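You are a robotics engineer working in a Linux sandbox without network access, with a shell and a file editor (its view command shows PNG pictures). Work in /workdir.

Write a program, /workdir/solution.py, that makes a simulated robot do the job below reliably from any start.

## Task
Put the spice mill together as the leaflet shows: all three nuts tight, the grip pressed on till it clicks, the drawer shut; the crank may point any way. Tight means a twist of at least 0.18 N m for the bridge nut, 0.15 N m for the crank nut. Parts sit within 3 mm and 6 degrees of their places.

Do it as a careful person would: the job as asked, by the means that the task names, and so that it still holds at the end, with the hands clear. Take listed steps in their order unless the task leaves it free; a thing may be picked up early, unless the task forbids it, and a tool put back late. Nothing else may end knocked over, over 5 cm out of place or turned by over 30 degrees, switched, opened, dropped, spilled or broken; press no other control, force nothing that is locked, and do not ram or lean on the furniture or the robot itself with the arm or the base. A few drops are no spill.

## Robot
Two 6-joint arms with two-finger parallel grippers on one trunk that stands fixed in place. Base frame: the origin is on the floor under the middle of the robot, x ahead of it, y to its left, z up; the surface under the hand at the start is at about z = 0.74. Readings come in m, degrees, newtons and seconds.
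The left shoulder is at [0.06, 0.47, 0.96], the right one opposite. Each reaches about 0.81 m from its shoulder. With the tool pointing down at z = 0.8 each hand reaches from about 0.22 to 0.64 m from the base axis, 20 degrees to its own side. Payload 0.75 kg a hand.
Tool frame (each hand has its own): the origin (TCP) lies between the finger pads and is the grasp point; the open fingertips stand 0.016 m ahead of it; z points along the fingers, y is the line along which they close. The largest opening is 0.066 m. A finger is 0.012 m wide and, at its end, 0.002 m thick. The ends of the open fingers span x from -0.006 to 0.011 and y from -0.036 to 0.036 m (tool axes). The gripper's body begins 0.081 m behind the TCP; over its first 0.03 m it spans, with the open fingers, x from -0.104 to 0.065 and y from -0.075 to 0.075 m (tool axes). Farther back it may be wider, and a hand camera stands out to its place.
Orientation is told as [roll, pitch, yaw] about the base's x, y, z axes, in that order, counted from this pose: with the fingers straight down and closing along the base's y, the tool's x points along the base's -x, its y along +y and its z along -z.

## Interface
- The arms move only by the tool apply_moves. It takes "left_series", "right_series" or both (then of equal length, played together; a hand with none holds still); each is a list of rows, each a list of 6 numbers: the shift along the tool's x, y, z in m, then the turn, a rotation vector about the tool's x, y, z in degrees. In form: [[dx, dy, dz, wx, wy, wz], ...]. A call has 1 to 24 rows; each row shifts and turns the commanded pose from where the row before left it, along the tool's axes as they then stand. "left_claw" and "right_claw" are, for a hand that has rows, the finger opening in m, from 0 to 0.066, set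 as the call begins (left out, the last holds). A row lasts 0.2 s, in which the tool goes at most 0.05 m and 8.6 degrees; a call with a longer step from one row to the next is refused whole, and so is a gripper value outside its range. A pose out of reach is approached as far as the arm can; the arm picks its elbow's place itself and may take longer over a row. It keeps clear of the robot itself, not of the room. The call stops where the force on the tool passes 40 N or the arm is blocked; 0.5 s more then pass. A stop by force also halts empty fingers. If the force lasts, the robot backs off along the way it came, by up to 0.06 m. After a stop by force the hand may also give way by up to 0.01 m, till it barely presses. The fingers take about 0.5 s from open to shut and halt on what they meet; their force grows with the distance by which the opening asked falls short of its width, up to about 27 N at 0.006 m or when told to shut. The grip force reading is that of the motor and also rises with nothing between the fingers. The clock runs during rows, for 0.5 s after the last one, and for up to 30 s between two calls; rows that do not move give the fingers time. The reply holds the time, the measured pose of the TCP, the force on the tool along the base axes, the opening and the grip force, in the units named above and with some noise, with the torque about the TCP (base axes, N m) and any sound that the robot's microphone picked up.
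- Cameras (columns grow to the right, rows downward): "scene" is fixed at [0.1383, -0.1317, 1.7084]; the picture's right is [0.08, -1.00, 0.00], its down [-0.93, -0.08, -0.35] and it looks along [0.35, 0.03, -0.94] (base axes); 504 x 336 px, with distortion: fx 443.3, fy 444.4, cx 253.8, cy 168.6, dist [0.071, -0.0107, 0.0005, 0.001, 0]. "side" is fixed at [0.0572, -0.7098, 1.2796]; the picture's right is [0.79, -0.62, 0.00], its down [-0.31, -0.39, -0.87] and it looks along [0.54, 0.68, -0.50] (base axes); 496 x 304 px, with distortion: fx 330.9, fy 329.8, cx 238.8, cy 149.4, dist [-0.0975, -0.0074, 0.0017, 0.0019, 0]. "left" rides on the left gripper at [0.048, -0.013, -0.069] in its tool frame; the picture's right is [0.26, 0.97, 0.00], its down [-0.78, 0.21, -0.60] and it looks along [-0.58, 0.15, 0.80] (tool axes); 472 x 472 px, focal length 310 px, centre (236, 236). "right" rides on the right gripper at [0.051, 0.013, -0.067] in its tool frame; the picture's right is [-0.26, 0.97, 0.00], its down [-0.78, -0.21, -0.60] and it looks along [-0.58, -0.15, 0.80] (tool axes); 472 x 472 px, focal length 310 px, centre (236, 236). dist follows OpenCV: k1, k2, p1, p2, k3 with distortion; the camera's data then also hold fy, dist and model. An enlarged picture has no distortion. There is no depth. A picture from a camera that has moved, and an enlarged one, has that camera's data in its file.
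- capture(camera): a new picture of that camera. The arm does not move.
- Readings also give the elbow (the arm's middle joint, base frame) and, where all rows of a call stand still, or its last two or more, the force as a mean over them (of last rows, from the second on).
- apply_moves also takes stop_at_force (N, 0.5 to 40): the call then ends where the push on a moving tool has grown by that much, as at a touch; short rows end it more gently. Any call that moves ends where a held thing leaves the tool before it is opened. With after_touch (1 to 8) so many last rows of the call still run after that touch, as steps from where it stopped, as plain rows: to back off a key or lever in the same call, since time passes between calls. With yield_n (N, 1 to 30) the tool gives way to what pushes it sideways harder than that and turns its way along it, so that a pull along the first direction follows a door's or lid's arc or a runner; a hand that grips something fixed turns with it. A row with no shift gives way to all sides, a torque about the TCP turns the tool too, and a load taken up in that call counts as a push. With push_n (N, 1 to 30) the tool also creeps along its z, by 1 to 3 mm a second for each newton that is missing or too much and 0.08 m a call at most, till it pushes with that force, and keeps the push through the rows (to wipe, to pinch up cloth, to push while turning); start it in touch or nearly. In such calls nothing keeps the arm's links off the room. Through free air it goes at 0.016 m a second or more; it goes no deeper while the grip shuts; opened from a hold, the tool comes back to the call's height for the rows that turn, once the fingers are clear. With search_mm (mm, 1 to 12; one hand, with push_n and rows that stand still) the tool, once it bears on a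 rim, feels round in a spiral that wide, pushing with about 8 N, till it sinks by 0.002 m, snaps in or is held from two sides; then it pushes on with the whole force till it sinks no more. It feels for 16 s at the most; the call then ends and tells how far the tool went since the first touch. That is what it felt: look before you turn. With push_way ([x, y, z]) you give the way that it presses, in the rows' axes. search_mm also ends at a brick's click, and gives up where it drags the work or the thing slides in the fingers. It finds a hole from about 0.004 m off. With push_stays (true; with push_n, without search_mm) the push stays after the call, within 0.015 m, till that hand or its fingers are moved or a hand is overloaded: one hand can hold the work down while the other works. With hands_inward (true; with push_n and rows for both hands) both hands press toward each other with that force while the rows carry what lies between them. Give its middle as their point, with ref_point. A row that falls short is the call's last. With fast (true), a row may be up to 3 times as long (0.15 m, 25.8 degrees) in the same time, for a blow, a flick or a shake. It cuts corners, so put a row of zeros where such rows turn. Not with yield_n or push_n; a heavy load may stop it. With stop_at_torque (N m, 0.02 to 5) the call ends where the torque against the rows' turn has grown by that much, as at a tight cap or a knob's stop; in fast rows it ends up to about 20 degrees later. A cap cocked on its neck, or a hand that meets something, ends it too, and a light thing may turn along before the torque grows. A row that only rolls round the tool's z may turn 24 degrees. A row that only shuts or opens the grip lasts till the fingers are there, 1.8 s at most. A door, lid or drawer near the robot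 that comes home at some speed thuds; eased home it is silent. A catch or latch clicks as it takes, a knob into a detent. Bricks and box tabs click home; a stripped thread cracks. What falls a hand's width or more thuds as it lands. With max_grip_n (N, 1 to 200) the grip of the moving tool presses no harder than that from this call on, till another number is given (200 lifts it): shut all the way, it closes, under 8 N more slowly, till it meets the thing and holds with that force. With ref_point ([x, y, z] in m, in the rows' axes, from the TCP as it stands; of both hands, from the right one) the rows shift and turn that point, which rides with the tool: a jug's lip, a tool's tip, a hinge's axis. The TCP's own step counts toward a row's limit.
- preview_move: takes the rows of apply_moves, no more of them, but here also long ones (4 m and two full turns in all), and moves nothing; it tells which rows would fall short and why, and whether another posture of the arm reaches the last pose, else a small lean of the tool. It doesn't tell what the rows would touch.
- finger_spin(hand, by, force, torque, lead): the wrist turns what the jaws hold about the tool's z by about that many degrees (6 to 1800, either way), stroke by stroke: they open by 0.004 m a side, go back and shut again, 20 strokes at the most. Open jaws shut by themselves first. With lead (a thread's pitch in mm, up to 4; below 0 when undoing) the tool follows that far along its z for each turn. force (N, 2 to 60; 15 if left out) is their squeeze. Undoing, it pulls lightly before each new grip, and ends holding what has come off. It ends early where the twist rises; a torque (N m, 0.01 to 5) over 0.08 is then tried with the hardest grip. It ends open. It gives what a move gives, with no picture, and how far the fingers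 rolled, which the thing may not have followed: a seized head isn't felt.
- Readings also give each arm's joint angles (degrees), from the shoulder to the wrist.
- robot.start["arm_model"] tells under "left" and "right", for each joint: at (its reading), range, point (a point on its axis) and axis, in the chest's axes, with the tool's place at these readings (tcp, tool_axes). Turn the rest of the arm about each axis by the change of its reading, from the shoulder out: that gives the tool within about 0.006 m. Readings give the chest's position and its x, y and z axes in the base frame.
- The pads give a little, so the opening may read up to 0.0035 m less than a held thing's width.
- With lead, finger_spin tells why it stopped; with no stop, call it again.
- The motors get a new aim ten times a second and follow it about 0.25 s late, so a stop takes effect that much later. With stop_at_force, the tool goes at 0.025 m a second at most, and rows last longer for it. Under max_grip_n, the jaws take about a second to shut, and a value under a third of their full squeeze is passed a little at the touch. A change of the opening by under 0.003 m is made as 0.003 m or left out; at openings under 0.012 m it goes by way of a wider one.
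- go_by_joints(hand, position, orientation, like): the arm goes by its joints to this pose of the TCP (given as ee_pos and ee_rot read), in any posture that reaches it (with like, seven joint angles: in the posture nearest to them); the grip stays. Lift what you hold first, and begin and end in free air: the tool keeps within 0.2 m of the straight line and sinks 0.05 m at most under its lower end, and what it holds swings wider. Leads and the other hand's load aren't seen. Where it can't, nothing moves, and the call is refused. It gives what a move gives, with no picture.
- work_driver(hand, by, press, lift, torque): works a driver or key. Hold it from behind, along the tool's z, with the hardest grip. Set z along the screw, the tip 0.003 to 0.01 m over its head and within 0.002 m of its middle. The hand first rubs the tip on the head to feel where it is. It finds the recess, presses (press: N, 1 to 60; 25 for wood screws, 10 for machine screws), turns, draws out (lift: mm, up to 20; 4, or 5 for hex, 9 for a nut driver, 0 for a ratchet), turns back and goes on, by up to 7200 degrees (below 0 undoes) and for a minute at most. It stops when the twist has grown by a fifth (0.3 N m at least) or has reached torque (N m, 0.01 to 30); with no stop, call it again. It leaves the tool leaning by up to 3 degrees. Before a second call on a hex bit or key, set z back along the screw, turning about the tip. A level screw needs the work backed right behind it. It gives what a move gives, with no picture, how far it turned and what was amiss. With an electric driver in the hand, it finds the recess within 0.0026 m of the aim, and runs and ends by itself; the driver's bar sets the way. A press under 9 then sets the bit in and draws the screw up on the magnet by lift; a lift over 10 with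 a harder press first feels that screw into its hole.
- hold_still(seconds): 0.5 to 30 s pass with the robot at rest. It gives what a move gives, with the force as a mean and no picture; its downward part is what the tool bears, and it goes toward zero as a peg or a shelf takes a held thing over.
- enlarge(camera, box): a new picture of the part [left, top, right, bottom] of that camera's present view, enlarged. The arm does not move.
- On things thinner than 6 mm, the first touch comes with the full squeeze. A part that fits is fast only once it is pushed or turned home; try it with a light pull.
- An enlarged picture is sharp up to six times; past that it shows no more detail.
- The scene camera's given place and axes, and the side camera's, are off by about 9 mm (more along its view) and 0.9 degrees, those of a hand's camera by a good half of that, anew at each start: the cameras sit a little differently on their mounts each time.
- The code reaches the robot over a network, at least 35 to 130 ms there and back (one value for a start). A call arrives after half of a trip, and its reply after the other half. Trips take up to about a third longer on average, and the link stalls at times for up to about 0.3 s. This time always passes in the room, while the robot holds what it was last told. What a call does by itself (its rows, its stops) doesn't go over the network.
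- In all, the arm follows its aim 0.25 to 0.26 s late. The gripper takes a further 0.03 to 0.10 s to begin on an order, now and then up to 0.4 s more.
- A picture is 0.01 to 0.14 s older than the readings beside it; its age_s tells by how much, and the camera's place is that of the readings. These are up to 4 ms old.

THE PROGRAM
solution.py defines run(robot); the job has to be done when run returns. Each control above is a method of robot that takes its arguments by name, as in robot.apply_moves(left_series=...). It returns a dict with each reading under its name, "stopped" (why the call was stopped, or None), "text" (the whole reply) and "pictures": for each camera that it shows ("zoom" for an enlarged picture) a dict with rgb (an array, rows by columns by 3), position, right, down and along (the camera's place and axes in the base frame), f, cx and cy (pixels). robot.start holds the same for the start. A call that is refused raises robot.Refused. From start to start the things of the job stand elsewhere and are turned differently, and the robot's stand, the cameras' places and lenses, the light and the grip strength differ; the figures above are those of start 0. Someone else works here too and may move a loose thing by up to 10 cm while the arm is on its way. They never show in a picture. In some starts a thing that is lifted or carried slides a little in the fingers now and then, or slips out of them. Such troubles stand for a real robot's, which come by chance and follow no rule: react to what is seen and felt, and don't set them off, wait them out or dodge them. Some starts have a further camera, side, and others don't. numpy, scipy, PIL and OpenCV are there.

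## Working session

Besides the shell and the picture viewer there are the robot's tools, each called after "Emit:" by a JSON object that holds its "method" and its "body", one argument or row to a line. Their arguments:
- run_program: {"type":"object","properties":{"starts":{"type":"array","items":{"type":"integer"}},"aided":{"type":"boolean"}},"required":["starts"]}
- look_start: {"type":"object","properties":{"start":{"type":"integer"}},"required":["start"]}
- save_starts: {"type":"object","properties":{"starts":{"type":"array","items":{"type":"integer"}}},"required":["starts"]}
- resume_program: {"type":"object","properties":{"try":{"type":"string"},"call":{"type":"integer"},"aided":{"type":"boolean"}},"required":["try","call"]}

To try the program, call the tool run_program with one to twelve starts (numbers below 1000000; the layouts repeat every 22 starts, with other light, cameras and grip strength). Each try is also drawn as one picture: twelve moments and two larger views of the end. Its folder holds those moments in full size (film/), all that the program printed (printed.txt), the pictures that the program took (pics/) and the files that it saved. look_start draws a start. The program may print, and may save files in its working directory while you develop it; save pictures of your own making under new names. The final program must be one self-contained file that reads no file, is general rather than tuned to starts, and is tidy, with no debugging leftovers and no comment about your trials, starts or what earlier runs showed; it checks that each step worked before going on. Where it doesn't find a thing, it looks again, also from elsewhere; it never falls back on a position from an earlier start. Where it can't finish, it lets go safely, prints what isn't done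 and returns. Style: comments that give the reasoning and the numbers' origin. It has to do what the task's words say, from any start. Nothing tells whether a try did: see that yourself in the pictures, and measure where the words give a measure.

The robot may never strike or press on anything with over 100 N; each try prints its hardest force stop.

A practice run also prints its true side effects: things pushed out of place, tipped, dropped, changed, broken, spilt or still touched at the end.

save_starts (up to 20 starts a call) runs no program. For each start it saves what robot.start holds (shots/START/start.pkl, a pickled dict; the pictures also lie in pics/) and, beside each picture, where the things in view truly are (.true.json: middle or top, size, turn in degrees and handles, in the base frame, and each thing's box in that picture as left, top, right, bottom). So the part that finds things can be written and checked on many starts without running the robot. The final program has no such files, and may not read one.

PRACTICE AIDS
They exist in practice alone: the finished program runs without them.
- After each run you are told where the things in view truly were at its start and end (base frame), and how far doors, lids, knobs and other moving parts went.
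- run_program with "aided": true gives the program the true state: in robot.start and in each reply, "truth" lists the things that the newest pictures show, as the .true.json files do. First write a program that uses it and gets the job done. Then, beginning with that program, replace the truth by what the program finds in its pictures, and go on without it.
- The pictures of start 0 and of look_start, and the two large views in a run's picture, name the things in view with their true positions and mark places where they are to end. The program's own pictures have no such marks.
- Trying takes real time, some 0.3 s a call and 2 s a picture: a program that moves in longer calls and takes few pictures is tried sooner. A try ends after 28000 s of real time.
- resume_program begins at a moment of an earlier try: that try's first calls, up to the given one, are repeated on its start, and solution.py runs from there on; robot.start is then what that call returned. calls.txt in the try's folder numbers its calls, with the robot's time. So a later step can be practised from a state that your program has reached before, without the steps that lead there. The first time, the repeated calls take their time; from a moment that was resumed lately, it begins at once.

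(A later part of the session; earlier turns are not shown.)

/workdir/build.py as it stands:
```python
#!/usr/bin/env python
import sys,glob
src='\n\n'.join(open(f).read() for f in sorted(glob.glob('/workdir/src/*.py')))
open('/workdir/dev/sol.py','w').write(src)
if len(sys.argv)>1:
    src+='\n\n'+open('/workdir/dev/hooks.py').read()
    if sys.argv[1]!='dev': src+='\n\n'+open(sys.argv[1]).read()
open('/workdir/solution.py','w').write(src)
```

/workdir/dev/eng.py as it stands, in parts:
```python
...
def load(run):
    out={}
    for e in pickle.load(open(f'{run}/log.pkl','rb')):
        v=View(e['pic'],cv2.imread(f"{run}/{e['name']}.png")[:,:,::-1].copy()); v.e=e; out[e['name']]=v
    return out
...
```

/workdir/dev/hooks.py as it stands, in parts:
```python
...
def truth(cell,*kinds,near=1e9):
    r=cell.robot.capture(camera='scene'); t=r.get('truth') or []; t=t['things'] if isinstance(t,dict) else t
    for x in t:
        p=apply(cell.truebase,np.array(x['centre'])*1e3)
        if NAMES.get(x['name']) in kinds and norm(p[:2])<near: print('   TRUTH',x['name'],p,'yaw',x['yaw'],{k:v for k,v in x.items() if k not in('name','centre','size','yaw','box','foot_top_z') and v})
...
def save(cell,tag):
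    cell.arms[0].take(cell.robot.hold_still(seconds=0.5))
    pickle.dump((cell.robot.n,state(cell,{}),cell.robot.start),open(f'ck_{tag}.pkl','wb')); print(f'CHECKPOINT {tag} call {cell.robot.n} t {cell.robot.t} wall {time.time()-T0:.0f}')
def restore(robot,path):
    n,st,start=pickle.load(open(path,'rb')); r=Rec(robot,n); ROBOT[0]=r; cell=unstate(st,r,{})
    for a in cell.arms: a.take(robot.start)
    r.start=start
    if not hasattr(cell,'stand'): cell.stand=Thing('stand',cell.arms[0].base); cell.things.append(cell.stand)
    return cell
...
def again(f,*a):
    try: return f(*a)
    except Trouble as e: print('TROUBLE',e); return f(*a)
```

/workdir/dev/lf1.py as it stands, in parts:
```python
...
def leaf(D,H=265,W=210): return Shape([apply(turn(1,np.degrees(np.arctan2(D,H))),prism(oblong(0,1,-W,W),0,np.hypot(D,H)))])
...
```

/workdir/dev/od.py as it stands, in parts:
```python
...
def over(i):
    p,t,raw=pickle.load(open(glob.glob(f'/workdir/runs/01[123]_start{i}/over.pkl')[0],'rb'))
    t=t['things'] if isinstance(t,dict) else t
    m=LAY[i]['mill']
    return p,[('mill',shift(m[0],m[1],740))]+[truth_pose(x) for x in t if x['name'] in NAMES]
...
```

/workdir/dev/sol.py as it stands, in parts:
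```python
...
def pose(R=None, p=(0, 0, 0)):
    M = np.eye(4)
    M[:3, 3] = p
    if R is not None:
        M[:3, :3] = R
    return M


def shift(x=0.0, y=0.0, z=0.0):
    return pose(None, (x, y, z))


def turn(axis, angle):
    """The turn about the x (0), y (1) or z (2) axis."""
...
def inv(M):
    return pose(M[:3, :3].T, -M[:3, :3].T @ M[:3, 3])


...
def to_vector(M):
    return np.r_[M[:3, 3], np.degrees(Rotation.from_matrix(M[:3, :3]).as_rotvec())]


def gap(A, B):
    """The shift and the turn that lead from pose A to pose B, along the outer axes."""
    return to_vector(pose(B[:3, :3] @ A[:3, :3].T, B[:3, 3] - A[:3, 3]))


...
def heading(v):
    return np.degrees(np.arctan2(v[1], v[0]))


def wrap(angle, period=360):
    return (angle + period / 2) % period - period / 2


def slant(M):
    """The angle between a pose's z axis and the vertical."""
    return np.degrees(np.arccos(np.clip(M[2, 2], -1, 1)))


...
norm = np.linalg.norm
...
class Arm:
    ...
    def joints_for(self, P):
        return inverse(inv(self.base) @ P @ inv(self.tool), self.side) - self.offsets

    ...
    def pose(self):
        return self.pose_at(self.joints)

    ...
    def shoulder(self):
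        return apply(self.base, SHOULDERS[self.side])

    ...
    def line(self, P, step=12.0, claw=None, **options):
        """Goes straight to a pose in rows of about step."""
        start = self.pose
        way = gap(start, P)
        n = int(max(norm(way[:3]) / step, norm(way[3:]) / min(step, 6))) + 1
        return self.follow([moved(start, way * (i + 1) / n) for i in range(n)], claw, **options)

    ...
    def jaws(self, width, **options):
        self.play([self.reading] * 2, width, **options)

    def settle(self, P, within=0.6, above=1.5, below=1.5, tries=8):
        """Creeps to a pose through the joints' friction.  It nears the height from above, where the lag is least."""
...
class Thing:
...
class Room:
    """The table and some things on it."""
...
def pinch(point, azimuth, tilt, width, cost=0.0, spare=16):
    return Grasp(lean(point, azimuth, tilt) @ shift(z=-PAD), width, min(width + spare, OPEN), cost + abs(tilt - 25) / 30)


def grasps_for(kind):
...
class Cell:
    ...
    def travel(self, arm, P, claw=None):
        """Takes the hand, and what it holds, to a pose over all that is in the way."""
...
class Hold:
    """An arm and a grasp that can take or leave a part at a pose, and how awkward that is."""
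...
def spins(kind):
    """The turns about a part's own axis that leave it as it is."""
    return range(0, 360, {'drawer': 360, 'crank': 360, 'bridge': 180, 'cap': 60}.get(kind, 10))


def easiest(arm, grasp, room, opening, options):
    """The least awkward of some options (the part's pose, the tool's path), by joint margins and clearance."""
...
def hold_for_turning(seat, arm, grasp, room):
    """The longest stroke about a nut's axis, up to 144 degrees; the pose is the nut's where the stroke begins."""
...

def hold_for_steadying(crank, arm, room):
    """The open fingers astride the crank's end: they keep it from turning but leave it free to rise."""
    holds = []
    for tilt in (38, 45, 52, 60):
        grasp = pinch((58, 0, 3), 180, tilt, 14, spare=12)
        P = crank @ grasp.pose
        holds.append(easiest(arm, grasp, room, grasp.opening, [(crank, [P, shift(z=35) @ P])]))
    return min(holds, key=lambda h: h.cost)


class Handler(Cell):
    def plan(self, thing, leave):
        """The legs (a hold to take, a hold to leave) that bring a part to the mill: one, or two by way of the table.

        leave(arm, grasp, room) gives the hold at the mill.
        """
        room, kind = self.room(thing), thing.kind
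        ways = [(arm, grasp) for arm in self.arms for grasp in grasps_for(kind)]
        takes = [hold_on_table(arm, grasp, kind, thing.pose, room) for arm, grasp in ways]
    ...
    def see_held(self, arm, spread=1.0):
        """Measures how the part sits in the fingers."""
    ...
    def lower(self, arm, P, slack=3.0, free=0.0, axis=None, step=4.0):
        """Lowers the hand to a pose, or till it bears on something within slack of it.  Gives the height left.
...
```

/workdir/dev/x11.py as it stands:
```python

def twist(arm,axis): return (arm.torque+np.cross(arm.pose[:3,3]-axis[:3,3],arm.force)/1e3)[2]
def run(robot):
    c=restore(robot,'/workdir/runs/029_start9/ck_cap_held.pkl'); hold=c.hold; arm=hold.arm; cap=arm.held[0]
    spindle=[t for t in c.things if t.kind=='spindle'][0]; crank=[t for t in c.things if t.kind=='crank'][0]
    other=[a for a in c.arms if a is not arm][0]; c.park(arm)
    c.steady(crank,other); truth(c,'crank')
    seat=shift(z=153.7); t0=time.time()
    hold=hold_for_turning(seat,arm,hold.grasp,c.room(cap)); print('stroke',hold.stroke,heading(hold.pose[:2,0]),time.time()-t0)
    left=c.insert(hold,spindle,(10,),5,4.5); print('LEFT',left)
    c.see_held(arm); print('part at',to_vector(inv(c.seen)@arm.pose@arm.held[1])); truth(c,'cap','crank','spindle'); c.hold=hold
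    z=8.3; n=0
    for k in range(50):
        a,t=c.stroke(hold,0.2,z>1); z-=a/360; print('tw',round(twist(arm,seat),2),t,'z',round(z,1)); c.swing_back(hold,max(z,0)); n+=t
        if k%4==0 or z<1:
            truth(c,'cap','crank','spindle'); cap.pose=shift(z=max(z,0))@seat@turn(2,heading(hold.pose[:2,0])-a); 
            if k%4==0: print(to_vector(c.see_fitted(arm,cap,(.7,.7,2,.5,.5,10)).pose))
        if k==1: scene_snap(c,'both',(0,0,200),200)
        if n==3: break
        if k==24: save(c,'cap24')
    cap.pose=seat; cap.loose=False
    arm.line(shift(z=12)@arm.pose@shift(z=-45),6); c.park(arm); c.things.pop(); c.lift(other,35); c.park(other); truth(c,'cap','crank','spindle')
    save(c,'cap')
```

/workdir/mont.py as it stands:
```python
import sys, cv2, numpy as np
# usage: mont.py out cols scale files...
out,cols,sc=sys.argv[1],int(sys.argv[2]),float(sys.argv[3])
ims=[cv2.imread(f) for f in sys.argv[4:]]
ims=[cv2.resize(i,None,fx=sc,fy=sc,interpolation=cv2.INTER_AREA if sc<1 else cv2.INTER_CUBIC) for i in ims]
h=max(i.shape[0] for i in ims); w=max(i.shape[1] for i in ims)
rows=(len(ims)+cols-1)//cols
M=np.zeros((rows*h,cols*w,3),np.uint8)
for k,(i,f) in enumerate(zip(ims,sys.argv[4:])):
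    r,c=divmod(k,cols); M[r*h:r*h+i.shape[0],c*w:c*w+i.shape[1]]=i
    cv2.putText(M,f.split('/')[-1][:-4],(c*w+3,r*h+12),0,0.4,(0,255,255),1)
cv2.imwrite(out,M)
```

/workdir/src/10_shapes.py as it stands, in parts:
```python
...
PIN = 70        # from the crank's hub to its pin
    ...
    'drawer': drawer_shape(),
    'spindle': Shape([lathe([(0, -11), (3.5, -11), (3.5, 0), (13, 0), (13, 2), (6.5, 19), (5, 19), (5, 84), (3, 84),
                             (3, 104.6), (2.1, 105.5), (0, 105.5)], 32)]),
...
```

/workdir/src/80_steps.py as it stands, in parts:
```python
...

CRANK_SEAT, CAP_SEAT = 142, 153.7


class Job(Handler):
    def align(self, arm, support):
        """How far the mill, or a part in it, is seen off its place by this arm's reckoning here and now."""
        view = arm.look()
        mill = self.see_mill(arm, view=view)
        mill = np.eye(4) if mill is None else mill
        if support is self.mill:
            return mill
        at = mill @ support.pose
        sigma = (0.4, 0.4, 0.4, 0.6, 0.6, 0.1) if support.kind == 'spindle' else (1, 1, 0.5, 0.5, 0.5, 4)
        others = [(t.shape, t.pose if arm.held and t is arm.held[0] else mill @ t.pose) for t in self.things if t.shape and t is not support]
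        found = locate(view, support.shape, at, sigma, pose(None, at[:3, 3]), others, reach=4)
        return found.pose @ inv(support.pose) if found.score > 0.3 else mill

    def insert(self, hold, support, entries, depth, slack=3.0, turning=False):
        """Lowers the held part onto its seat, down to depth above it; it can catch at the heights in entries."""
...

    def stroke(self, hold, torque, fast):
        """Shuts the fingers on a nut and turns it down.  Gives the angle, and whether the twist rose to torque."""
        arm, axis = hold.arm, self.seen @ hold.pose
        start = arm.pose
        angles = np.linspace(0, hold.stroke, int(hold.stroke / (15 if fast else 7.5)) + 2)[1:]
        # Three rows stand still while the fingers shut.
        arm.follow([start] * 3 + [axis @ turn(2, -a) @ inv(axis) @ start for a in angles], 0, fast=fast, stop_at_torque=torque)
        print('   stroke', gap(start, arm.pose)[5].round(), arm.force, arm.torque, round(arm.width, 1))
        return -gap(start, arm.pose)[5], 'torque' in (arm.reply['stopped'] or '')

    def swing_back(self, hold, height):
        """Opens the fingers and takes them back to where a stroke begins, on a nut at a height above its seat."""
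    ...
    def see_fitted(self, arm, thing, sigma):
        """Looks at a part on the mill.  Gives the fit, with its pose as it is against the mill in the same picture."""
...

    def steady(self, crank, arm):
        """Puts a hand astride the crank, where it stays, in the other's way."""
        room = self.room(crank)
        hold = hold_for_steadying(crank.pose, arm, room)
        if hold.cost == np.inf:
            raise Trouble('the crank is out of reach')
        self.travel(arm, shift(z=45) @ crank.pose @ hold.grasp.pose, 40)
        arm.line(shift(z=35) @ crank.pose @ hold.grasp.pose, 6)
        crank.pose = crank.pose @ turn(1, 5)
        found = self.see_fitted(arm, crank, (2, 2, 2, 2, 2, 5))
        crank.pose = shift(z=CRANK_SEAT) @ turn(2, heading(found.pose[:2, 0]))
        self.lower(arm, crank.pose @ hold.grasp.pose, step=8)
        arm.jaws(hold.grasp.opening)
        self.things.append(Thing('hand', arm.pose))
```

Emit:
{"method": "resume_program", "body": {
  "try": "029_start9",
  "call": 956,
  "aided": true
}}

```text
start 9: the program crashed; ended at 1371 s after 13 calls; force stops 0; side effects: mill top nut is still touched; picture: runs/030_start9/film.png
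truly, at the start (base frame, m): spice drawer middle [0.352, 0.106, 0.756], turned 100.0 degrees; burr spindle middle [0.499, 0.277, 0.805], turned -103.0 degrees; ring burr middle [0.298, 0.246, 0.753], turned -163.0 degrees; copper hopper middle [0.479, 0.4, 0.757], turned -138.0 degrees; mill bridge middle [0.352, -0.193, 0.747], turned 40.0 degrees; mill crank middle [0.503, -0.181, 0.752], turned 138.0 degrees; bridge nut middle [0.427, -0.095, 0.748], turned -69.0 degrees; bridge nut middle [0.268, -0.071, 0.748], turned 22.0 degrees; crank nut middle [0.507, -0.082, 0.749], turned -9.0 degrees; crank grip middle [0.291, 0.023, 0.752], turned -125.0 degrees; spindle block middle [0.499, 0.277, 0.749], turned -103.0 degrees
truly, at the end (base frame, m): spice drawer middle [0.352, 0.106, 0.756], turned 100.0 degrees; burr spindle middle [0.537, 0.08, 0.845], turned -123.0 degrees; ring burr middle [0.536, 0.08, 0.811], turned -57.0 degrees; copper hopper middle [0.536, 0.081, 0.831], turned 159.0 degrees; mill bridge middle [0.537, 0.08, 0.855], turned 89.0 degrees; mill crank middle [0.512, 0.056, 0.894], turned -136.0 degrees; bridge nut middle [0.537, 0.128, 0.87], turned -151.0 degrees; bridge nut middle [0.537, 0.032, 0.87], turned 29.0 degrees; crank nut middle [0.3, 0.548, 1.12], turned 81.0 degrees; crank grip middle [0.291, 0.023, 0.752], turned -125.0 degrees; spindle block middle [0.492, 0.279, 0.749], turned -103.0 degrees; leaflet middle [0.777, 0.001, 0.873], turned -74.0 degrees; drip dish middle [0.337, 0.64, 0.748], turned -90.0 degrees; steel infuser middle [0.447, 0.61, 0.763], turned -90.0 degrees
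   see 963 mill 0.80 n134 d [ 0.85 -0.47 -0.94  0.3  -0.05 -0.04]
   see 963 crank 0.76 n183 d [-0.19  1.33  3.36  0.64 -0.27 -0.98]
    sink [ 1.6  -0.04 26.85  0.46 -0.19  0.34] 3.3 [0.5 0.1 0.7]
    sink [ 0.89 -0.63 19.42 -0.06 -0.13 -0.42] 3.8 [-0.3  0.5  0.9]
    sink [-0.33  0.16 11.41 -0.12 -0.2  -0.2 ] 3.8 [0.5 0.2 0.5]
    sink [-2.5   0.08 -0.13 -0.74  0.59  0.32] 0.3 [-1.9 -2.4  0.7]
   TRUTH mill crank [-24.77 -24.33 154.  ] yaw -136.0 {'tilt': 6}
Traceback (most recent call last):
  File "solution.py", line 1474, in run
    hold=hold_for_turning(seat,arm,hold.grasp,c.room(cap)); print('stroke',hold.stroke,heading(hold.pose[:2,0]),time.time()-t0)
                                                                                               ~~~~~~~~~^^^^^^
TypeError: 'NoneType' object is not subscriptable
```

```bash
cd /workdir && ./build.py && cat > dev/off.py <<'E'
from od import *
class Fake:
    def __init__(s,i): s.start=pickle.load(open(f'/workdir/shots/{i}/start.pkl','rb'))
def cell_for(i,cls=None):
    c=(cls or globals().get('Job',Handler))(Fake(i)); p,th=over(i); W=inv(th[0][1])
    if not any(k=='block' for k,M in th): th+=[('block',M@shift(z=-18)) for k,M in th if k=='spindle']
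    for a in c.arms: a.base=W
    c.base=c.stand.pose=W
    for k,M in th[1:]: c.things.append(Thing(k,W@M))
    M=pickle.load(open('/workdir/dev/leaf.pkl','rb'))[i]; c.things.append(Thing('leaflet',shift(-3,0,-4.3)@M))
    return c
SEAT={'drawer':shift(-6,0,7.5),'spindle':shift(z=58),'ring':shift(z=58),'hopper':shift(z=74),'bridge':shift(z=108)@turn(2,90)}
def upto(c,kind):
    nuts=[shift(0,48,122),shift(0,-48,122)]
    for k in ['drawer','spindle','ring','hopper','bridge','nut','crank']:
        if k==kind: break
        for t in c.things:
            if t.kind==k: t.pose=SEAT[k] if k!='nut' else nuts.pop(); t.loose=False
    return c
E
cat > dev/pl3.py <<'E'
from off import *
for i in map(int,sys.argv[1:]):
    c=upto(cell_for(i),'crank'); c.things=[t for t in c.things if t.kind not in('crank','cap')]
    for B,A in (c.arms,c.arms[::-1]):
        print(i,'holder',B.side,round(norm(B.shoulder[:2])),round(norm(A.shoulder[:2])))
        for d in (-45,-30,-15,0,15,30,45):
            h=heading(B.shoulder)+d*np.sign(B.shoulder[1])*-1; M=shift(z=142)@turn(2,h); line=f'   away {d:3d}'
            for tilt in (45,52,60,68,76):
                g=pinch((62,0,3),180,tilt,14,spare=12); P=M@g.pose
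                H=easiest(B,g,c.room(),g.opening,[(M,[P,shift(z=35)@P])])
                if H.cost==np.inf: line+='   -------- '; continue
                room=Room(c.things+[Thing('crank',M),Thing('hand',P)])
                b=min((hold_for_turning(shift(z=153.7),A,gg,room) for gg in grasps_for('cap')),key=lambda h:h.cost+h.grasp.cost)
                line+=f'  {H.cost:.1f} {b.stroke:3d}@{180-slant(b.grasp.pose):.0f}'
            print(line,flush=True)
E
cd dev; time python pl3.py 9 3 4 6
```

```text
9 holder left 616 728
   away -45  0.5   0@10  0.6   0@10  0.6   0@10  0.7   0@10  0.8   0@10
   away -30  0.5   0@10  0.6   0@10  0.7   0@10  0.8  36@45  0.9  48@52
   away -15  1.0   0@10  1.3   0@10  1.2  36@52  1.0  42@52  1.6  60@52
   away   0   --------    --------    --------    --------    -------- 
   away  15  1.2  60@52  1.4  60@52  1.3  60@52  1.1  60@52  1.7  60@52
   away  30   --------    --------    --------    --------    -------- 
   away  45   --------    --------    --------    --------    -------- 
9 holder right 728 616
   away -45   --------   1.1  42@45  0.9  96@20  1.0  96@20  1.3 120@30
   away -30  0.3  54@52  0.4  60@52  0.6  96@20  0.7  96@20  0.8 120@30
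   away -15  0.2  66@45  0.7  72@45  1.2  96@20  1.1 108@30  0.9 120@30
   away   0  0.3  78@45   --------    --------    --------    -------- 
   away  15  1.4  96@45  1.9 102@45  2.2 102@30  2.3 120@30   -------- 
   away  30   --------    --------    --------    --------    -------- 
   away  45   --------    --------    --------    --------    -------- 
3 holder left 791 630
   away -45   --------    --------    --------    --------    -------- 
   away -30   --------    --------   1.2  72@20  1.2  84@30  1.4 108@30
   away -15  1.3  54@45  0.3  54@45  0.7  72@20  1.1  96@30  1.0 108@30
   away   0  0.3  66@45  0.3  72@45   --------    --------    -------- 
   away  15  2.3  84@45  1.4  78@38  1.7  90@30  2.2 108@30   -------- 
   away  30   --------    --------    --------    --------    -------- 
   away  45   --------    --------    --------    --------    -------- 
3 holder right 630 791
   away -45  0.5   0@10  0.5   0@10  0.6   0@10  0.7   0@10  0.7   0@10
   away -30  0.5   0@10  0.6   0@10  0.7   0@10  0.8   0@10  0.9   0@10
   away -15  0.9   0@10  1.3   0@10  1.2   0@10  1.0   0@10  1.6   0@10
   away   0   --------    --------    --------    --------    -------- 
   away  15  0.9   0@10  1.3   0@10  1.2   0@10  1.0   0@10  1.6   0@10
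   away  30  1.5   0@10  1.7   0@10  1.7   0@10  1.9   0@10   -------- 
   away  45   --------    --------    --------    --------    -------- 
4 holder left 717 692
   away -45  1.2   0@10  0.6   0@10  0.7   0@10  0.8   0@10  1.0  36@45
   away -30  0.4   0@10  0.5   0@10  0.6   0@10  0.7  48@45  0.8  54@52
   away -15  0.3  36@52  0.8  42@52  1.2  42@38  1.1  60@45  1.0  66@45
   away   0  0.5  48@52   --------    --------    --------    -------- 
   away  15  0.7  66@52  1.3  72@52  1.6  72@45  1.5  72@45  1.5  84@52
   away  30   --------    --------    --------    --------    -------- 
   away  45   --------   1.9  84@52  1.9  84@52   --------    -------- 
4 holder right 692 717
   away -45  0.4   0@10  0.5   0@10  0.6   0@10  0.6   0@10  0.7   0@10
   away -30  0.4   0@10  0.5   0@10  0.6   0@10  0.7  36@45  0.8  48@52
   away -15  0.4   0@10  1.0  36@52  1.3  36@52  0.9  48@45  1.2  60@52
   away   0  0.8  42@52   --------    --------    --------    -------- 
   away  15  0.6  60@52  1.2  66@52  1.5  66@52  1.2  72@52  1.4  72@52
   away  30   --------    --------    --------    --------    -------- 
   away  45   --------    --------    --------    --------    -------- 
6 holder left 580 624
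   away -45  0.5  48@52  0.6  54@52  0.7  84@20  0.7  96@30  0.8 120@30
   away -30  0.5  60@45  0.6  60@45  0.7  84@20  0.8 108@30  0.9 120@30
   away -15  1.2  72@45  1.3  72@38  1.0  96@38  1.1 120@30  1.7 120@30
   away   0   --------    --------    --------    --------    -------- 
   away  15  2.4  96@38  2.5  90@30  2.1 114@30   --------    -------- 
   away  30   --------    --------    --------    --------    -------- 
   away  45   --------    --------    --------    --------    -------- 
6 holder right 624 580
   away -45  0.5  66@52  0.5  66@45  0.6 144@20  0.7 144@20  0.7 144@20
   away -30  0.5  78@45  0.6  66@30  0.7 144@20  0.8 144@20  0.9 144@20
   away -15  1.0  84@38  1.3  84@30  1.2 144@20  1.0 144@20  1.6 144@20
   away   0   --------    --------    --------    --------    -------- 
   away  15   --------    --------    --------    --------    -------- 
   away  30   --------    --------    --------    --------    -------- 
   away  45   --------    --------    --------    --------    -------- 
real	0m51.574s
user	0m51.308s
sys	0m0.078s
```

```bash
cd /workdir && python - <<'E'
p='/workdir/src/70_handle.py'; s=open(p).read()
a=s.index("def hold_for_steadying"); b=s.index("class Handler(Cell):")
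s=s[:a]+s[b:]
open(p,'w').write(s)
p='/workdir/src/80_steps.py'; s=open(p).read()
a=s.index("    def steady(")
s=s[:a]+'''    def teamwork(self, M):
        """With the crank at a pose: a hold that steadies it and leaves the other hand most room to turn the cap.

        The open fingers stand astride the crank's end, which keeps it from turning but leaves it free to rise.
        """
        fixed = [t for t in self.things if t.kind not in ('crank', 'cap')]
        best = Hold(np.inf, None, None, M)
        for holder, turner in (self.arms, self.arms[::-1]):
            for tilt in (76, 68, 60, 52, 45):
                grasp = pinch((62, 0, 3), 180, tilt, 14, spare=12)
                P = M @ grasp.pose
                hold = easiest(holder, grasp, Room(fixed), grasp.opening, [(M, [P, shift(z=35) @ P])])
                if hold.cost + 0.4 < best.cost:
                    room = Room([*fixed, Thing('crank', M), Thing('hand', P)])
                    hold.cost += min(hold_for_turning(shift(z=CAP_SEAT), turner, g, room).cost + g.cost
                                     for g in grasps_for('cap'))
                    best = min(best, hold, key=lambda h: h.cost)
        return best

    def steady(self, crank, hold):
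        """Puts a hand astride the crank and brings it to the hold's heading.  The hand stays, in the other's way."""
        arm = hold.arm
        self.travel(arm, shift(z=45) @ crank.pose @ hold.grasp.pose, 40)
        arm.line(shift(z=32) @ crank.pose @ hold.grasp.pose, 6)
        crank.pose = crank.pose @ SAGGING
        found = self.see_fitted(arm, crank, (2, 2, 2, 2, 2, 5))
        crank.pose = shift(z=CRANK_SEAT) @ turn(2, heading(found.pose[:2, 0]))
        self.lower(arm, crank.pose @ hold.grasp.pose, step=8)
        arm.jaws(hold.grasp.opening)
        arm.settle(hold.pose @ hold.grasp.pose, 2, 3, 3)
        crank.pose = hold.pose
        self.things.append(Thing('hand', arm.pose))
'''
s=s.replace("CRANK_SEAT, CAP_SEAT = 142, 153.7\n","CRANK_SEAT, CAP_SEAT = 142, 153.7\nSAGGING = shift(z=0.5) @ turn(1, 5.5)       # the crank, till the cap clamps it\n")
open(p,'w').write(s)
p='/workdir/dev/x11.py'; s=open(p).read()
s=s.replace("    c.steady(crank,other); truth(c,'crank')\n","""    t0=time.time(); H=min((c.teamwork(shift(z=142)@turn(2,h)) for h in (-150,-165)),key=lambda h:h.cost); print(H.arm.side,H.cost,180-slant(H.grasp.pose),time.time()-t0)
    c.steady(crank,H); truth(c,'crank')
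""").replace("    hold=hold_for_turning(seat,arm,hold.grasp,c.room(cap));","    hold=hold_for_turning(seat,arm,hold.grasp,c.room(cap));")
open(p,'w').write(s)
E
./build.py dev/x11.py
```

```text
(no output)
```

Emit:
{"method": "resume_program", "body": {
  "try": "029_start9",
  "call": 956,
  "aided": true
}}

```text
start 9: the program ran to its end; ended at 1802 s after 219 calls; force stops 0; side effects: none; picture: runs/031_start9/film.png
truly, at the start (base frame, m): spice drawer middle [0.352, 0.106, 0.756], turned 100.0 degrees; burr spindle middle [0.499, 0.277, 0.805], turned -103.0 degrees; ring burr middle [0.298, 0.246, 0.753], turned -163.0 degrees; copper hopper middle [0.479, 0.4, 0.757], turned -138.0 degrees; mill bridge middle [0.352, -0.193, 0.747], turned 40.0 degrees; mill crank middle [0.503, -0.181, 0.752], turned 138.0 degrees; bridge nut middle [0.427, -0.095, 0.748], turned -69.0 degrees; bridge nut middle [0.268, -0.071, 0.748], turned 22.0 degrees; crank nut middle [0.507, -0.082, 0.749], turned -9.0 degrees; crank grip middle [0.291, 0.023, 0.752], turned -125.0 degrees; spindle block middle [0.499, 0.277, 0.749], turned -103.0 degrees
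truly, at the end (base frame, m): spice drawer middle [0.352, 0.106, 0.756], turned 100.0 degrees; burr spindle middle [0.537, 0.08, 0.845], turned 62.0 degrees; ring burr middle [0.536, 0.08, 0.811], turned -60.0 degrees; copper hopper middle [0.536, 0.081, 0.831], turned 159.0 degrees; mill bridge middle [0.537, 0.08, 0.855], turned 89.0 degrees; mill crank middle [0.504, 0.074, 0.896], turned -171.0 degrees; bridge nut middle [0.537, 0.128, 0.87], turned -151.0 degrees; bridge nut middle [0.537, 0.032, 0.87], turned 29.0 degrees; crank nut middle [0.537, 0.08, 0.905], turned 177.0 degrees; crank grip middle [0.291, 0.023, 0.752], turned -125.0 degrees; drip dish middle [0.337, 0.64, 0.748], turned -90.0 degrees; steel infuser middle [0.447, 0.61, 0.763], turned -90.0 degrees; cacao vial middle [0.527, -0.62, 0.784], turned -69.0 degrees
'tilt': 2}
   TRUTH crank nut [  0.23  -0.33 165.  ] yaw 64.0 {}
   stroke -102.0 [-2.3  1.8  1.8] [-0.14 -0.21  0.07] 23.8
tw 0.08 False z -3.0
   back [-0.54 -1.84  2.7  -0.01  0.38 -0.29] [ 0.5 -0.3  0. ]
   TRUTH burr spindle [  0.23  -0.33 105.  ] yaw 65.0 {}
   TRUTH mill crank [-33.77  -7.33 156.  ] yaw -170.0 {'tilt': 1}
   TRUTH crank nut [  0.23  -0.33 165.  ] yaw -38.0 {}
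   stroke -101.0 [ 1.4 -2.7  0.3] [-0.09 -0.35  0.17] 23.4
tw 0.16 False z -3.3
   back [-1.69  0.32  4.02  0.03  0.36 -0.78] [ 1.  -0.8  1.3]
   TRUTH burr spindle [  0.23  -0.33 105.  ] yaw 61.0 {}
   TRUTH mill crank [-32.77  -6.33 156.  ] yaw -172.0 {}
   TRUTH crank nut [  0.23  -0.33 165.  ] yaw -137.0 {}
   see 1153 mill 0.70 n95 d [-0.43  0.78 -0.53  0.26  0.12  0.03]
   see 1153 cap 0.92 n60 d [ 0.01  0.36  2.55 -0.03 -0.09 15.48]
[  0.     0.37 156.25  -0.03  -0.06 -77.18]
   ! 1154 {'stopped': 'stopped in row 10 (left hand): the torque grew by the amount asked; the commanded pose is now the measured one', 'stopped in row 10 (left
   stroke -43.0 [-3.1  2.2 -0.1] [ 0.04  0.07 -0.03] 23.4
tw -0.03 True z -3.4
   back [ 1.92 -0.17  8.27 -0.4  -0.49  0.12] [ 0.8 -0.3  1.2]
   TRUTH burr spindle [  0.23  -0.33 105.  ] yaw 61.0 {}
   TRUTH mill crank [-32.77  -6.33 156.  ] yaw -172.0 {}
   TRUTH crank nut [  0.23  -0.33 165.  ] yaw -170.0 {}
   ! 1159 {'stopped': 'stopped in row 7 (left hand): the torque grew by the amount asked; the commanded pose is now the measured one', 'stopped in row 7 (left h
   stroke -22.0 [-0.1 -0.4  1. ] [-0.01  0.12 -0.02] 23.4
tw -0.02 True z -3.5
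   back [ 1.31 -0.63  8.63 -0.19 -0.44  0.46] [0.1 0.1 0.8]
   TRUTH burr spindle [  0.23  -0.33 105.  ] yaw 58.0 {}
   TRUTH mill crank [-32.77  -4.33 156.  ] yaw -175.0 {}
   TRUTH crank nut [  0.23  -0.33 165.  ] yaw -180.0 {}
   ! 1163 {'stopped': 'stopped in row 6 (left hand): the torque grew by the amount asked; the commanded pose is now the measured one', 'stopped in row 6 (left h
   stroke -8.0 [-3.8  4.2 -1.7] [-0.06 -0.04  0.  ] 23.6
tw -0.02 True z -3.5
   back [ 1.58 -0.16  1.87 -0.1  -0.03  0.2 ] [ 2.3 -1.8  0.9]
   TRUTH burr spindle [  0.23  -0.33 105.  ] yaw 58.0 {}
   TRUTH mill crank [-33.77  -3.33 156.  ] yaw -175.0 {}
   TRUTH crank nut [  0.23  -0.33 165.  ] yaw 173.0 {}
   TRUTH burr spindle [  0.23  -0.33 105.  ] yaw 62.0 {}
   TRUTH mill crank [-32.77  -6.33 156.  ] yaw -171.0 {}
   TRUTH crank nut [  0.23  -0.33 165.  ] yaw 177.0 {}
CHECKPOINT cap call 1175 t 1802.2 wall 640
```

```bash
cd /workdir && grep -v "back \[" runs/031_start9/printed.txt | grep -v "^   stroke" | cut -c1-120 | awk '/TRUTH burr/{s=$(NF-1)} /TRUTH mill crank/{c=$0} /TRUTH crank nut/{print "   spindle",s,"|",substr(c,20),"|",substr($0,20); next} !/TRUTH/{print}' | tr '\n' ';' | sed 's/;   spindle/\n  spindle/g; s/  */ /g; s/False//g' | head -c 6000; python mont.py /tmp/m.png 3 0.6 runs/031_start9/s*both.jpg runs/031_start9/d1153_cap.jpg runs/031_start9/d09*crank.jpg
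```

```text
right 1.4745651691932822 76.0 5.9322967529296875; see 962 mill 0.00 n0 d [0. 0. 0. 0. 0. 0.]; see 962 crank 0.78 n139 d [ 1.25 1. 1.75 0.37 -0.14 -0.89]; sink [ 0. 0.8 21.65 0.29 0.07 0. ] 0 [-2.1 -2.1 1. ]; sink [ 0.06 0.39 14.63 0.28 -0.12 -0.09] 1.0 [-1.4 -2.1 0.7]; sink [ 0.29 0.29 7.02 0.14 0.04 -0.1 ] 1.4 [-2.4 -2.1 0.9]; sink [-0.82 1.18 0.23 -0.08 -0.28 0.43] 2.1 [-1.1 -1.6 0.6];stroke 102 8.623415481578178 0.10958123207092285; see 972 mill 0.75 n77 d [-0.49 0.69 -0.3 -0.01 0.02 0.05]; see 972 spindle 0.67 n6 d [-0. 0.01 -0. -0.04 -0.02 0. ]; see 973 cap 0.84 n280 d [ 0.01 0. 0.01 -0.05 0.04 -0.11]; sink [ 0.24 -0.11 5.79 0.05 -0.07 0.08] 1.0 [ 5.7 -5. 0. ]; sink [-0.94 0.35 3.86 -0.2 -0.33 -0.09] 3.1 [ 4.3 -4.2 0.7]; sink [-0.83 0.05 3.97 -0.29 -0.35 -0.13] 7.2 [ 2.2 -1.8 -0.3]; sink [ 0.33 0.05 3.6 -0.52 -0.7 -0.19] 9.9 [ 3.3 -3. 5.2];LEFT 3.6040406577776594; see 979 cap 0.87 n281 d [-0.19 -0.02 0.05 0.19 1. -0.05];part at [ 0.39 0.19 162.65 -0.33 0.29 8.33]
 spindle -124.0 | [-31.77 -11.33 154. ] yaw -160.0 {'tilt': 5} | [ 1.23 -0.33 171. ] yaw 68.0 {};tw -0.01  z 8.0
 spindle -174.0 | [-33.77 -7.33 154. ] yaw -170.0 {'tilt': 5} | [ 0.23 -0.33 171. ] yaw -33.0 {}; see 985 mill 0.70 n84 d [-0.33 0.65 -0.79 0.06 -0.05 0.01]; see 985 cap 0.95 n58 d [-0.12 0.08 0.41 -0.02 0.01 0.13];[ -0.12 0.08 162.13 -0.03 -0.01 -93. ];tw 0.09  z 7.7;tw 0.05  z 7.5;tw 0.02  z 7.2;tw 0.02  z 6.9
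 spindle -7.0 | [-33.77 -6.33 154. ] yaw -170.0 {'tilt': 6} | [ 0.23 -0.33 170. ] yaw -82.0 {}; see 1001 mill 0.75 n72 d [-0.26 0.68 -0.5 0.06 -0.09 -0.06]; see 1001 cap 0.91 n65 d [ 0.49 0.31 1.01 -0.01 0.01 11.01];[ 0.49 0.32 161.59 -0.01 0.03 -82.26];tw 0.03  z 6.6;tw 0.01  z 6.3;tw 0.02  z 6.0;tw 0.04  z 5.8
 spindle 114.0 | [-33.77 -6.33 154. ] yaw -170.0 {'tilt': 6} | [ 0.23 -0.33 170. ] yaw -132.0 {}; see 1016 mill 0.71 n85 d [-0.57 0.74 -0.77 0.1 -0.04 0.08]; see 1016 cap 0.88 n60 d [-0.05 0.44 1.43 0.02 -0.03 21.37];[ -0.05 0.44 160.88 0.02 0.03 -71.92];tw 0.05  z 5.5;tw 0.04  z 5.2;tw 0.01  z 4.9;tw 0.04  z 4.6
 spindle -102.0 | [-33.77 -6.33 154. ] yaw -170.0 {'tilt': 5} | [ 0.23 -0.33 169. ] yaw -174.0 {}; see 1034 mill 0.73 n81 d [-0.07 0.84 -0.59 0.06 -0.03 -0.04]; see 1034 cap 0.84 n65 d [ 0.06 0.04 2.18 0.08 0.02 -20.43];[ 0.06 0.04 160.5 0.06 0.06 -113.77];tw 0.06  z 4.3;tw 0.03  z 4.1;tw 0.03  z 3.8;tw -0.02  z 3.5
 spindle 75.0 | [-33.77 -7.33 154. ] yaw -169.0 {'tilt': 6} | [ 0.23 -0.33 169. ] yaw 143.0 {}; see 1051 mill 0.71 n93 d [-0.33 0.54 -0.4 0.09 -0.03 0.05]; see 1051 cap 0.97 n62 d [ 0.02 0.34 2.54 -0.01 0.01 -3.12];[ 0.02 0.35 159.72 -0.02 -0.01 -96.99];tw 0.04  z 3.2;tw 0.05  z 2.9;tw 0.03  z 2.6;tw 0.08  z 2.4
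 spindle -133.0 | [-33.77 -7.33 154. ] yaw -169.0 {'tilt': 5} | [ 0.23 -0.33 168. ] yaw 94.0 {}; see 1069 mill 0.73 n84 d [-0.3 0.51 -0.51 0.07 -0.02 0.09]; see 1069 cap 0.93 n63 d [ 0.31 -0.06 3.14 -0. -0.02 5.99];[ 0.31 -0.05 159.2 0.01 -0.01 -86.75];tw 0.04  z 2.1;tw 0.02  z 1.8;tw 0.04  z 1.5;tw 0.03  z 1.2
 spindle -53.0 | [-33.77 -7.33 154. ] yaw -169.0 {'tilt': 6} | [ 0.23 -0.33 168. ] yaw 42.0 {}; see 1085 mill 0.74 n93 d [-0.32 0.61 -0.38 0.04 -0.06 0.06]; see 1085 cap 0.90 n60 d [ 0.1 0.28 3.89 -0.01 -0.06 14.73];[ 0.11 0.28 158.81 0.04 -0.03 -78.51];CHECKPOINT cap24 call 1086 t 1609.5 wall 328;tw 0.02  z 0.9
 spindle -80.0 | [-33.77 -7.33 154. ] yaw -169.0 {'tilt': 6} | [ 0.23 -0.33 167. ] yaw -59.0 {};tw 0.08  z 0.7
 spindle -104.0 | [-33.77 -7.33 154. ] yaw -170.0 {'tilt': 5} | [ 0.23 -0.33 167. ] yaw -162.0 {};tw 0.05  z 0.4
 spindle 155.0 | [-31.77 -11.33 154. ] yaw -161.0 {'tilt': 6} | [ 0.23 -0.33 167. ] yaw 97.0 {};tw 0.05  z 0.1
 spindle 99.0 | [-32.77 -6.33 154. ] yaw -170.0 {'tilt': 5} | [ 0.23 -0.33 167. ] yaw -6.0 {}; see 1107 mill 0.74 n88 d [-0.2 0.75 -0.56 0.18 -0. -0.06]; see 1107 cap 0.25 n58 d [ 0.2 0.18 3.34 -0.02 -0.01 -6.41];[ 0.2 0.19 157.14 0.01 -0.04 -99.32];tw 0.03  z -0.2
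 spindle 61.0 | [-33.77 -6.33 154. ] yaw -169.0 {'tilt': 6} | [ 0.23 -0.33 167. ] yaw -108.0 {};tw 0.12  z -0.5
 spindle 33.0 | [-33.77 -7.33 154. ] yaw -169.0 {'tilt': 6} | [ 0.23 -0.33 167. ] yaw 151.0 {};tw 0.04  z -0.8
 spindle 4.0 | [-33.77 -7.33 154. ] yaw -169.0 {'tilt': 5} | [ 0.23 -0.33 167. ] yaw 48.0 {};tw 0.04  z -1.0
 spindle -17.0 | [-33.77 -7.33 154. ] yaw -169.0 {'tilt': 6} | [ 0.23 -0.33 166. ] yaw -52.0 {}; see 1120 mill 0.73 n95 d [-0.38 0.63 -0.44 0.05 -0.07 0.11]; see 1120 cap 0.86 n62 d [ 0.3 -0.06 3.8 0.09 0. -17.74];[ 0.3 -0.06 157.5 0.07 0.05 -111.18];tw 0.0  z -1.3
 spindle -59.0 | [-33.77 -7.33 154. ] yaw -169.0 {'tilt': 5} | [ 0.23 -0.33 166. ] yaw -154.0 {};tw 0.06  z -1.6
 spindle -153.0 | [-31.77 -12.33 154. ] yaw -160.0 {'tilt': 5} | [ 0.23 -0.33 166. ] yaw 111.0 {};tw 0.08  z -1.9
 spindle 173.0 | [-33.77 -6.33 154. ] yaw -170.0 {'tilt': 4} | [ 0.23 -0.33 166. ] yaw 10.0 {};tw 0.01  z -2.2
 spindle 141.0 | [-33.77 -7.33 155. ] yaw -169.0 {'tilt': 4} | [ 0.23 -0.33 166. ] yaw -92.0 {}; see 1139 mill 0.71 n99 d [-0.28 0.66 -0.64 0.2 0.03 -0.02]; see 1139 cap 0.95 n61 d [-0.21 0.36 3.39 -0.06 -0.05 1.37];[ -0.21 0.37 157.09 -0.01 -0.09 -92.35];tw 0.05  z -2.5
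 spindle 100.0 | [-33.77 -7.33 155. ] yaw -170.0 {'tilt': 3} | [ 0.23 -0.33 166. ] yaw 165.0 {};tw 0.07  z -2.7
 spindle 77.0 | [-33.77 -7.33 156. ] yaw -170.0 {'tilt': 2} | [ 0.23 -0.33 165. ] yaw 64.0 {};tw 0.08  z -3.0
 spindle 65.0 | [-33.77 -7.33 156. ] yaw -170.0 {'tilt': 1} | [ 0.23 -0.33 165. ] yaw -38.0 {};tw 0.16  z -3.3
 spindle 61.0 | [-32.77 -6.33 156. ] yaw -172.0 {} | [ 0.23 -0.33 165. ] yaw -137.0 {}; see 1153 mill 0.70 n95 d [-0.43 0.78 -0.53 0.26 0.12 0.03]; see 1153 cap 0.92 n60 d [ 0.01 0.36 2.55 -0.03 -0.09 15.48];[ 0. 0.37 156.25 -0.03 -0.06 -77.18]; ! 1154 {'stopped': 'stopped in row 10 (left hand): the torque grew by the amount asked; the commanded pose is now the;tw -0.03 True z -3.4
 spindle 61.0 | [-32.77 -6.33 156. ] yaw -172.0 {} | [ 0.23 -0.33 165. ] yaw -170.0 {}; ! 1159 {'stopped': 'stopped in row 7 (left hand): the torque grew by the amount asked; 
```

View /tmp/m.png

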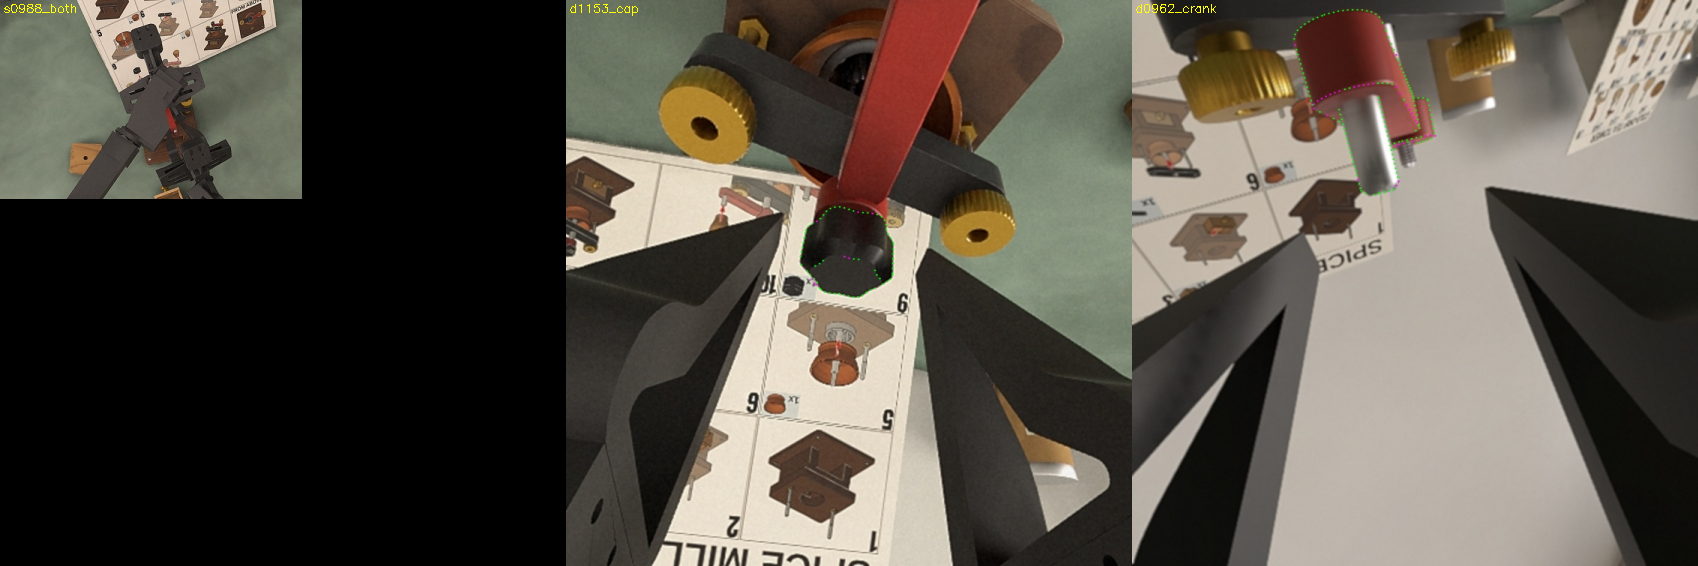

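```bash
cd /workdir
python - <<'E'
p='/workdir/src/80_steps.py'; s=open(p).read()
s=s.replace("CRANK_SEAT, CAP_SEAT = 142, 153.7","CRANK_SEAT, CAP_SEAT = 144, 156").replace("SAGGING = shift(z=0.5) @ turn(1, 5.5) ","SAGGING = shift(z=0.4) @ turn(1, 5.5) ")
s=s.replace("def stroke(self, hold, torque, fast):","def stroke(self, hold, torque, fast, press=0):")
s=s.replace("[start] * 3 + [axis @ turn(2, -a) @ inv(axis) @ start for a in angles]","[start] * 3 + [axis @ turn(2, -a) @ shift(z=-press) @ inv(axis) @ start for a in angles]")
s=s.replace("""        sigma = (0.4, 0.4, 0.4, 0.6, 0.6, 0.1) if support.kind == 'spindle' else (1, 1, 0.5, 0.5, 0.5, 4)""","""        sigma = (0.4, 0.4, 0.4, 0.6, 0.6, 0.1) if support.kind == 'spindle' else (1, 1, 0.5, 0.3, 0.3, 2)""")
open(p,'w').write(s)
p='/workdir/src/10_shapes.py'; s=open(p).read()
s=s.replace("(5, 84), (3, 84),","(5, 86), (3, 86),")
open(p,'w').write(s)
open('/workdir/dev/x11.py','w').write('''
def twist(arm,axis): return (arm.torque+np.cross(arm.pose[:3,3]-axis[:3,3],arm.force)/1e3)[2]
def yaws(c):
    t=c.robot.capture(camera='scene')['truth']; t=t['things'] if isinstance(t,dict) else t
    return np.array([[x['yaw'] for x in t if x['name']==n][0] for n in ('crank nut','burr spindle')])
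def run(robot):
    if robot.start['t']<1700:
        c=restore(robot,'/workdir/runs/031_start9/ck_cap24.pkl'); hold=c.hold; arm=hold.arm; z=5; y=yaws(c)
        for press in (4,4,4,8,8,8,12,12):
            a,t=c.stroke(hold,0.2,True,press); c.swing_back(hold,z); y2=yaws(c); d=wrap(y2-y); y=y2; z+=(d[0]-d[1])/360; print('PRESS',press,d,c.robot.t)
        return
    c=restore(robot,'/workdir/runs/031_start9/ck_cap.pkl')
    crank=[t for t in c.things if t.kind=='crank'][0]; crank.pose=shift(z=144)@turn(2,-171); [t for t in c.things if t.kind=='cap'][0].pose=shift(z=156)
    seat=crank.pose@shift(PIN,0,10)
    hold=again(c.fetch,'grip',partial(hold_on_mill,[seat@turn(2,a) for a in spins('grip')],(0,0,24))); arm=hold.arm; c.hold=hold; print(arm.side,arm.joints_for(hold.pose@hold.grasp.pose))
    save(c,'grip_held')
    left=c.insert(hold,crank,(15,),0,14); print('LEFT',left)
    c.see_held(arm); print('part at',to_vector(inv(c.seen@hold.pose)@arm.pose@arm.held[1])); truth(c,'grip','crank')
    save(c,'grip_on')
    for k in range(7):
        arm.line(shift(z=-5)@arm.pose,2); print(gap(hold.pose@inv(arm.held[1]),arm.pose),arm.force); truth(c,'grip','crank')
''')
E
./build.py dev/x11.py
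```

```text
(no output)
```

Emit:
{"method": "resume_program", "body": {
  "try": "031_start9",
  "call": 1175,
  "aided": true
}}

```text
start 9: the program ran to its end; ended at 1856 s after 51 calls; force stops 0; side effects: mill knob is still touched; picture: runs/032_start9/film.png
truly, at the start (base frame, m): spice drawer middle [0.352, 0.106, 0.756], turned 100.0 degrees; burr spindle middle [0.499, 0.277, 0.805], turned -103.0 degrees; ring burr middle [0.298, 0.246, 0.753], turned -163.0 degrees; copper hopper middle [0.479, 0.4, 0.757], turned -138.0 degrees; mill bridge middle [0.352, -0.193, 0.747], turned 40.0 degrees; mill crank middle [0.503, -0.181, 0.752], turned 138.0 degrees; bridge nut middle [0.427, -0.095, 0.748], turned -69.0 degrees; bridge nut middle [0.268, -0.071, 0.748], turned 22.0 degrees; crank nut middle [0.507, -0.082, 0.749], turned -9.0 degrees; crank grip middle [0.291, 0.023, 0.752], turned -125.0 degrees; spindle block middle [0.499, 0.277, 0.749], turned -103.0 degrees
truly, at the end (base frame, m): spice drawer middle [0.352, 0.106, 0.756], turned 100.0 degrees; burr spindle middle [0.536, 0.08, 0.846], turned 69.0 degrees; copper hopper middle [0.536, 0.081, 0.831], turned 159.0 degrees; mill bridge middle [0.537, 0.08, 0.855], turned 89.0 degrees; mill crank middle [0.503, 0.07, 0.896], turned -164.0 degrees; bridge nut middle [0.537, 0.032, 0.87], turned 29.0 degrees; crank nut middle [0.535, 0.08, 0.905], turned -176.0 degrees; crank grip middle [0.469, 0.057, 0.918], turned 103.0 degrees; spindle block middle [0.492, 0.279, 0.749], turned -103.0 degrees; leaflet middle [0.777, 0.001, 0.873], turned -74.0 degrees; cacao vial middle [0.527, -0.62, 0.784], turned -69.0 degrees
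207 d [ 0.67 -0.61 -1.36 -1.22 -7.09 -1.27]
left [-28.67  42.7   70.62 -58.98  72.31 106.52]
CHECKPOINT grip_held call 1193 t 1826.0 wall 655
    sink [ 1.19  1.02  9.84 -0.14 -0.51  0.41] 1.8 [ 1.6 -0.7  0.7]
    sink [ 0.44  0.71  5.44 -0.08 -0.62  0.14] 7.4 [-0.9 -0.1  0.5]
    sink [ 0.07  0.76  3.35  0.05 -0.54 -0.11] 8.3 [0.1 0.4 0.1]
    sink [ 0.38  0.63  0.44 -0.   -0.67 -0.11] 8.4 [ 1.  -0.2  1. ]
   see 1201 mill 0.00 n0 d [0. 0. 0. 0. 0. 0.]
   see 1201 crank 0.96 n158 d [ 1.27 -1.77 -0.13  0.32 -0.19  0.51]
   see 1202 grip 0.58 n207 d [-0.06 -0.22 -0.04 -0.84  0.24  0.41]
    sink [-1.61  0.98 -2.72  0.05  0.37  0.28] 0 [-1.8  2.6  0.3]
    sink [-0.42 -0.47 16.12 -0.24 -0.1  -0.49] 3.1 [-0.7  1.2  1.4]
    sink [-0.04 -1.57 13.69 -0.22 -0.08 -0.16] 4.7 [-0.7  0.8  1. ]
    sink [ 0.02 -2.74 12.82 -0.53  0.21  0.42] 7.8 [ 1.6 -0.9  7.6]
LEFT 12.818634708066298
   see 1210 grip 0.61 n198 d [ 0.09  0.55  0.1   1.78 -0.23  0.1 ]
part at [ 3.22  0.45 13.61 -0.54  1.15  0.42]
   TRUTH mill crank [-33.77  -7.33 156.  ] yaw -169.0 {'tilt': 1}
   TRUTH crank grip [-69.77 -18.33 183.  ] yaw 102.0 {'tilt': 10}
CHECKPOINT grip_on call 1212 t 1846.7 wall 695
[ 0.8  -5.48  8.41  1.51 -0.41  1.14] [ 0.4 -0.3  8.3]
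   TRUTH mill crank [-33.77  -7.33 156.  ] yaw -169.0 {'tilt': 1}
   TRUTH crank grip [-70.77 -17.33 179.  ] yaw 103.0 {'tilt': 14}
[ 0.69 -6.17  8.43  1.25 -0.53  1.2 ] [-0.5  0.1  8.7]
   TRUTH mill crank [-33.77  -7.33 156.  ] yaw -169.0 {'tilt': 1}
   TRUTH crank grip [-69.77 -18.33 179.  ] yaw 103.0 {'tilt': 14}
[ 1.19 -7.42  8.18  0.64 -0.74  1.31] [-1.1  0.7 11.4]
   TRUTH mill crank [-33.77  -8.33 156.  ] yaw -167.0 {'tilt': 1}
   TRUTH crank grip [-69.77 -19.33 179.  ] yaw 103.0 {'tilt': 13}
[ 1.23 -8.01  8.03  0.19 -1.04  1.01] [-1.  -0.1 13.6]
   TRUTH mill crank [-33.77  -9.33 156.  ] yaw -167.0 {'tilt': 1}
   TRUTH crank grip [-69.77 -20.33 178.  ] yaw 103.0 {'tilt': 13}
[ 1.53 -9.35  7.77 -0.36 -1.1   1.27] [ 0.5 -0.5 17.6]
   TRUTH mill crank [-33.77  -9.33 156.  ] yaw -166.0 {'tilt': 1}
   TRUTH crank grip [-69.77 -21.33 178.  ] yaw 103.0 {'tilt': 13}
[  1.85 -10.13   7.38  -0.7   -1.39   1.28] [-0.9  0.8 18.7]
   TRUTH mill crank [-33.77 -10.33 156.  ] yaw -165.0 {'tilt': 1}
   TRUTH crank grip [-68.77 -22.33 178.  ] yaw 103.0 {'tilt': 12}
[  2.74 -10.91   6.27  -1.18  -2.04   1.4 ] [ 0.3  0.1 19.8]
   TRUTH mill crank [-33.77 -10.33 156.  ] yaw -164.0 {'tilt': 1}
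   TRUTH crank grip [-68.77 -23.33 178.  ] yaw 103.0 {'tilt': 12}
```

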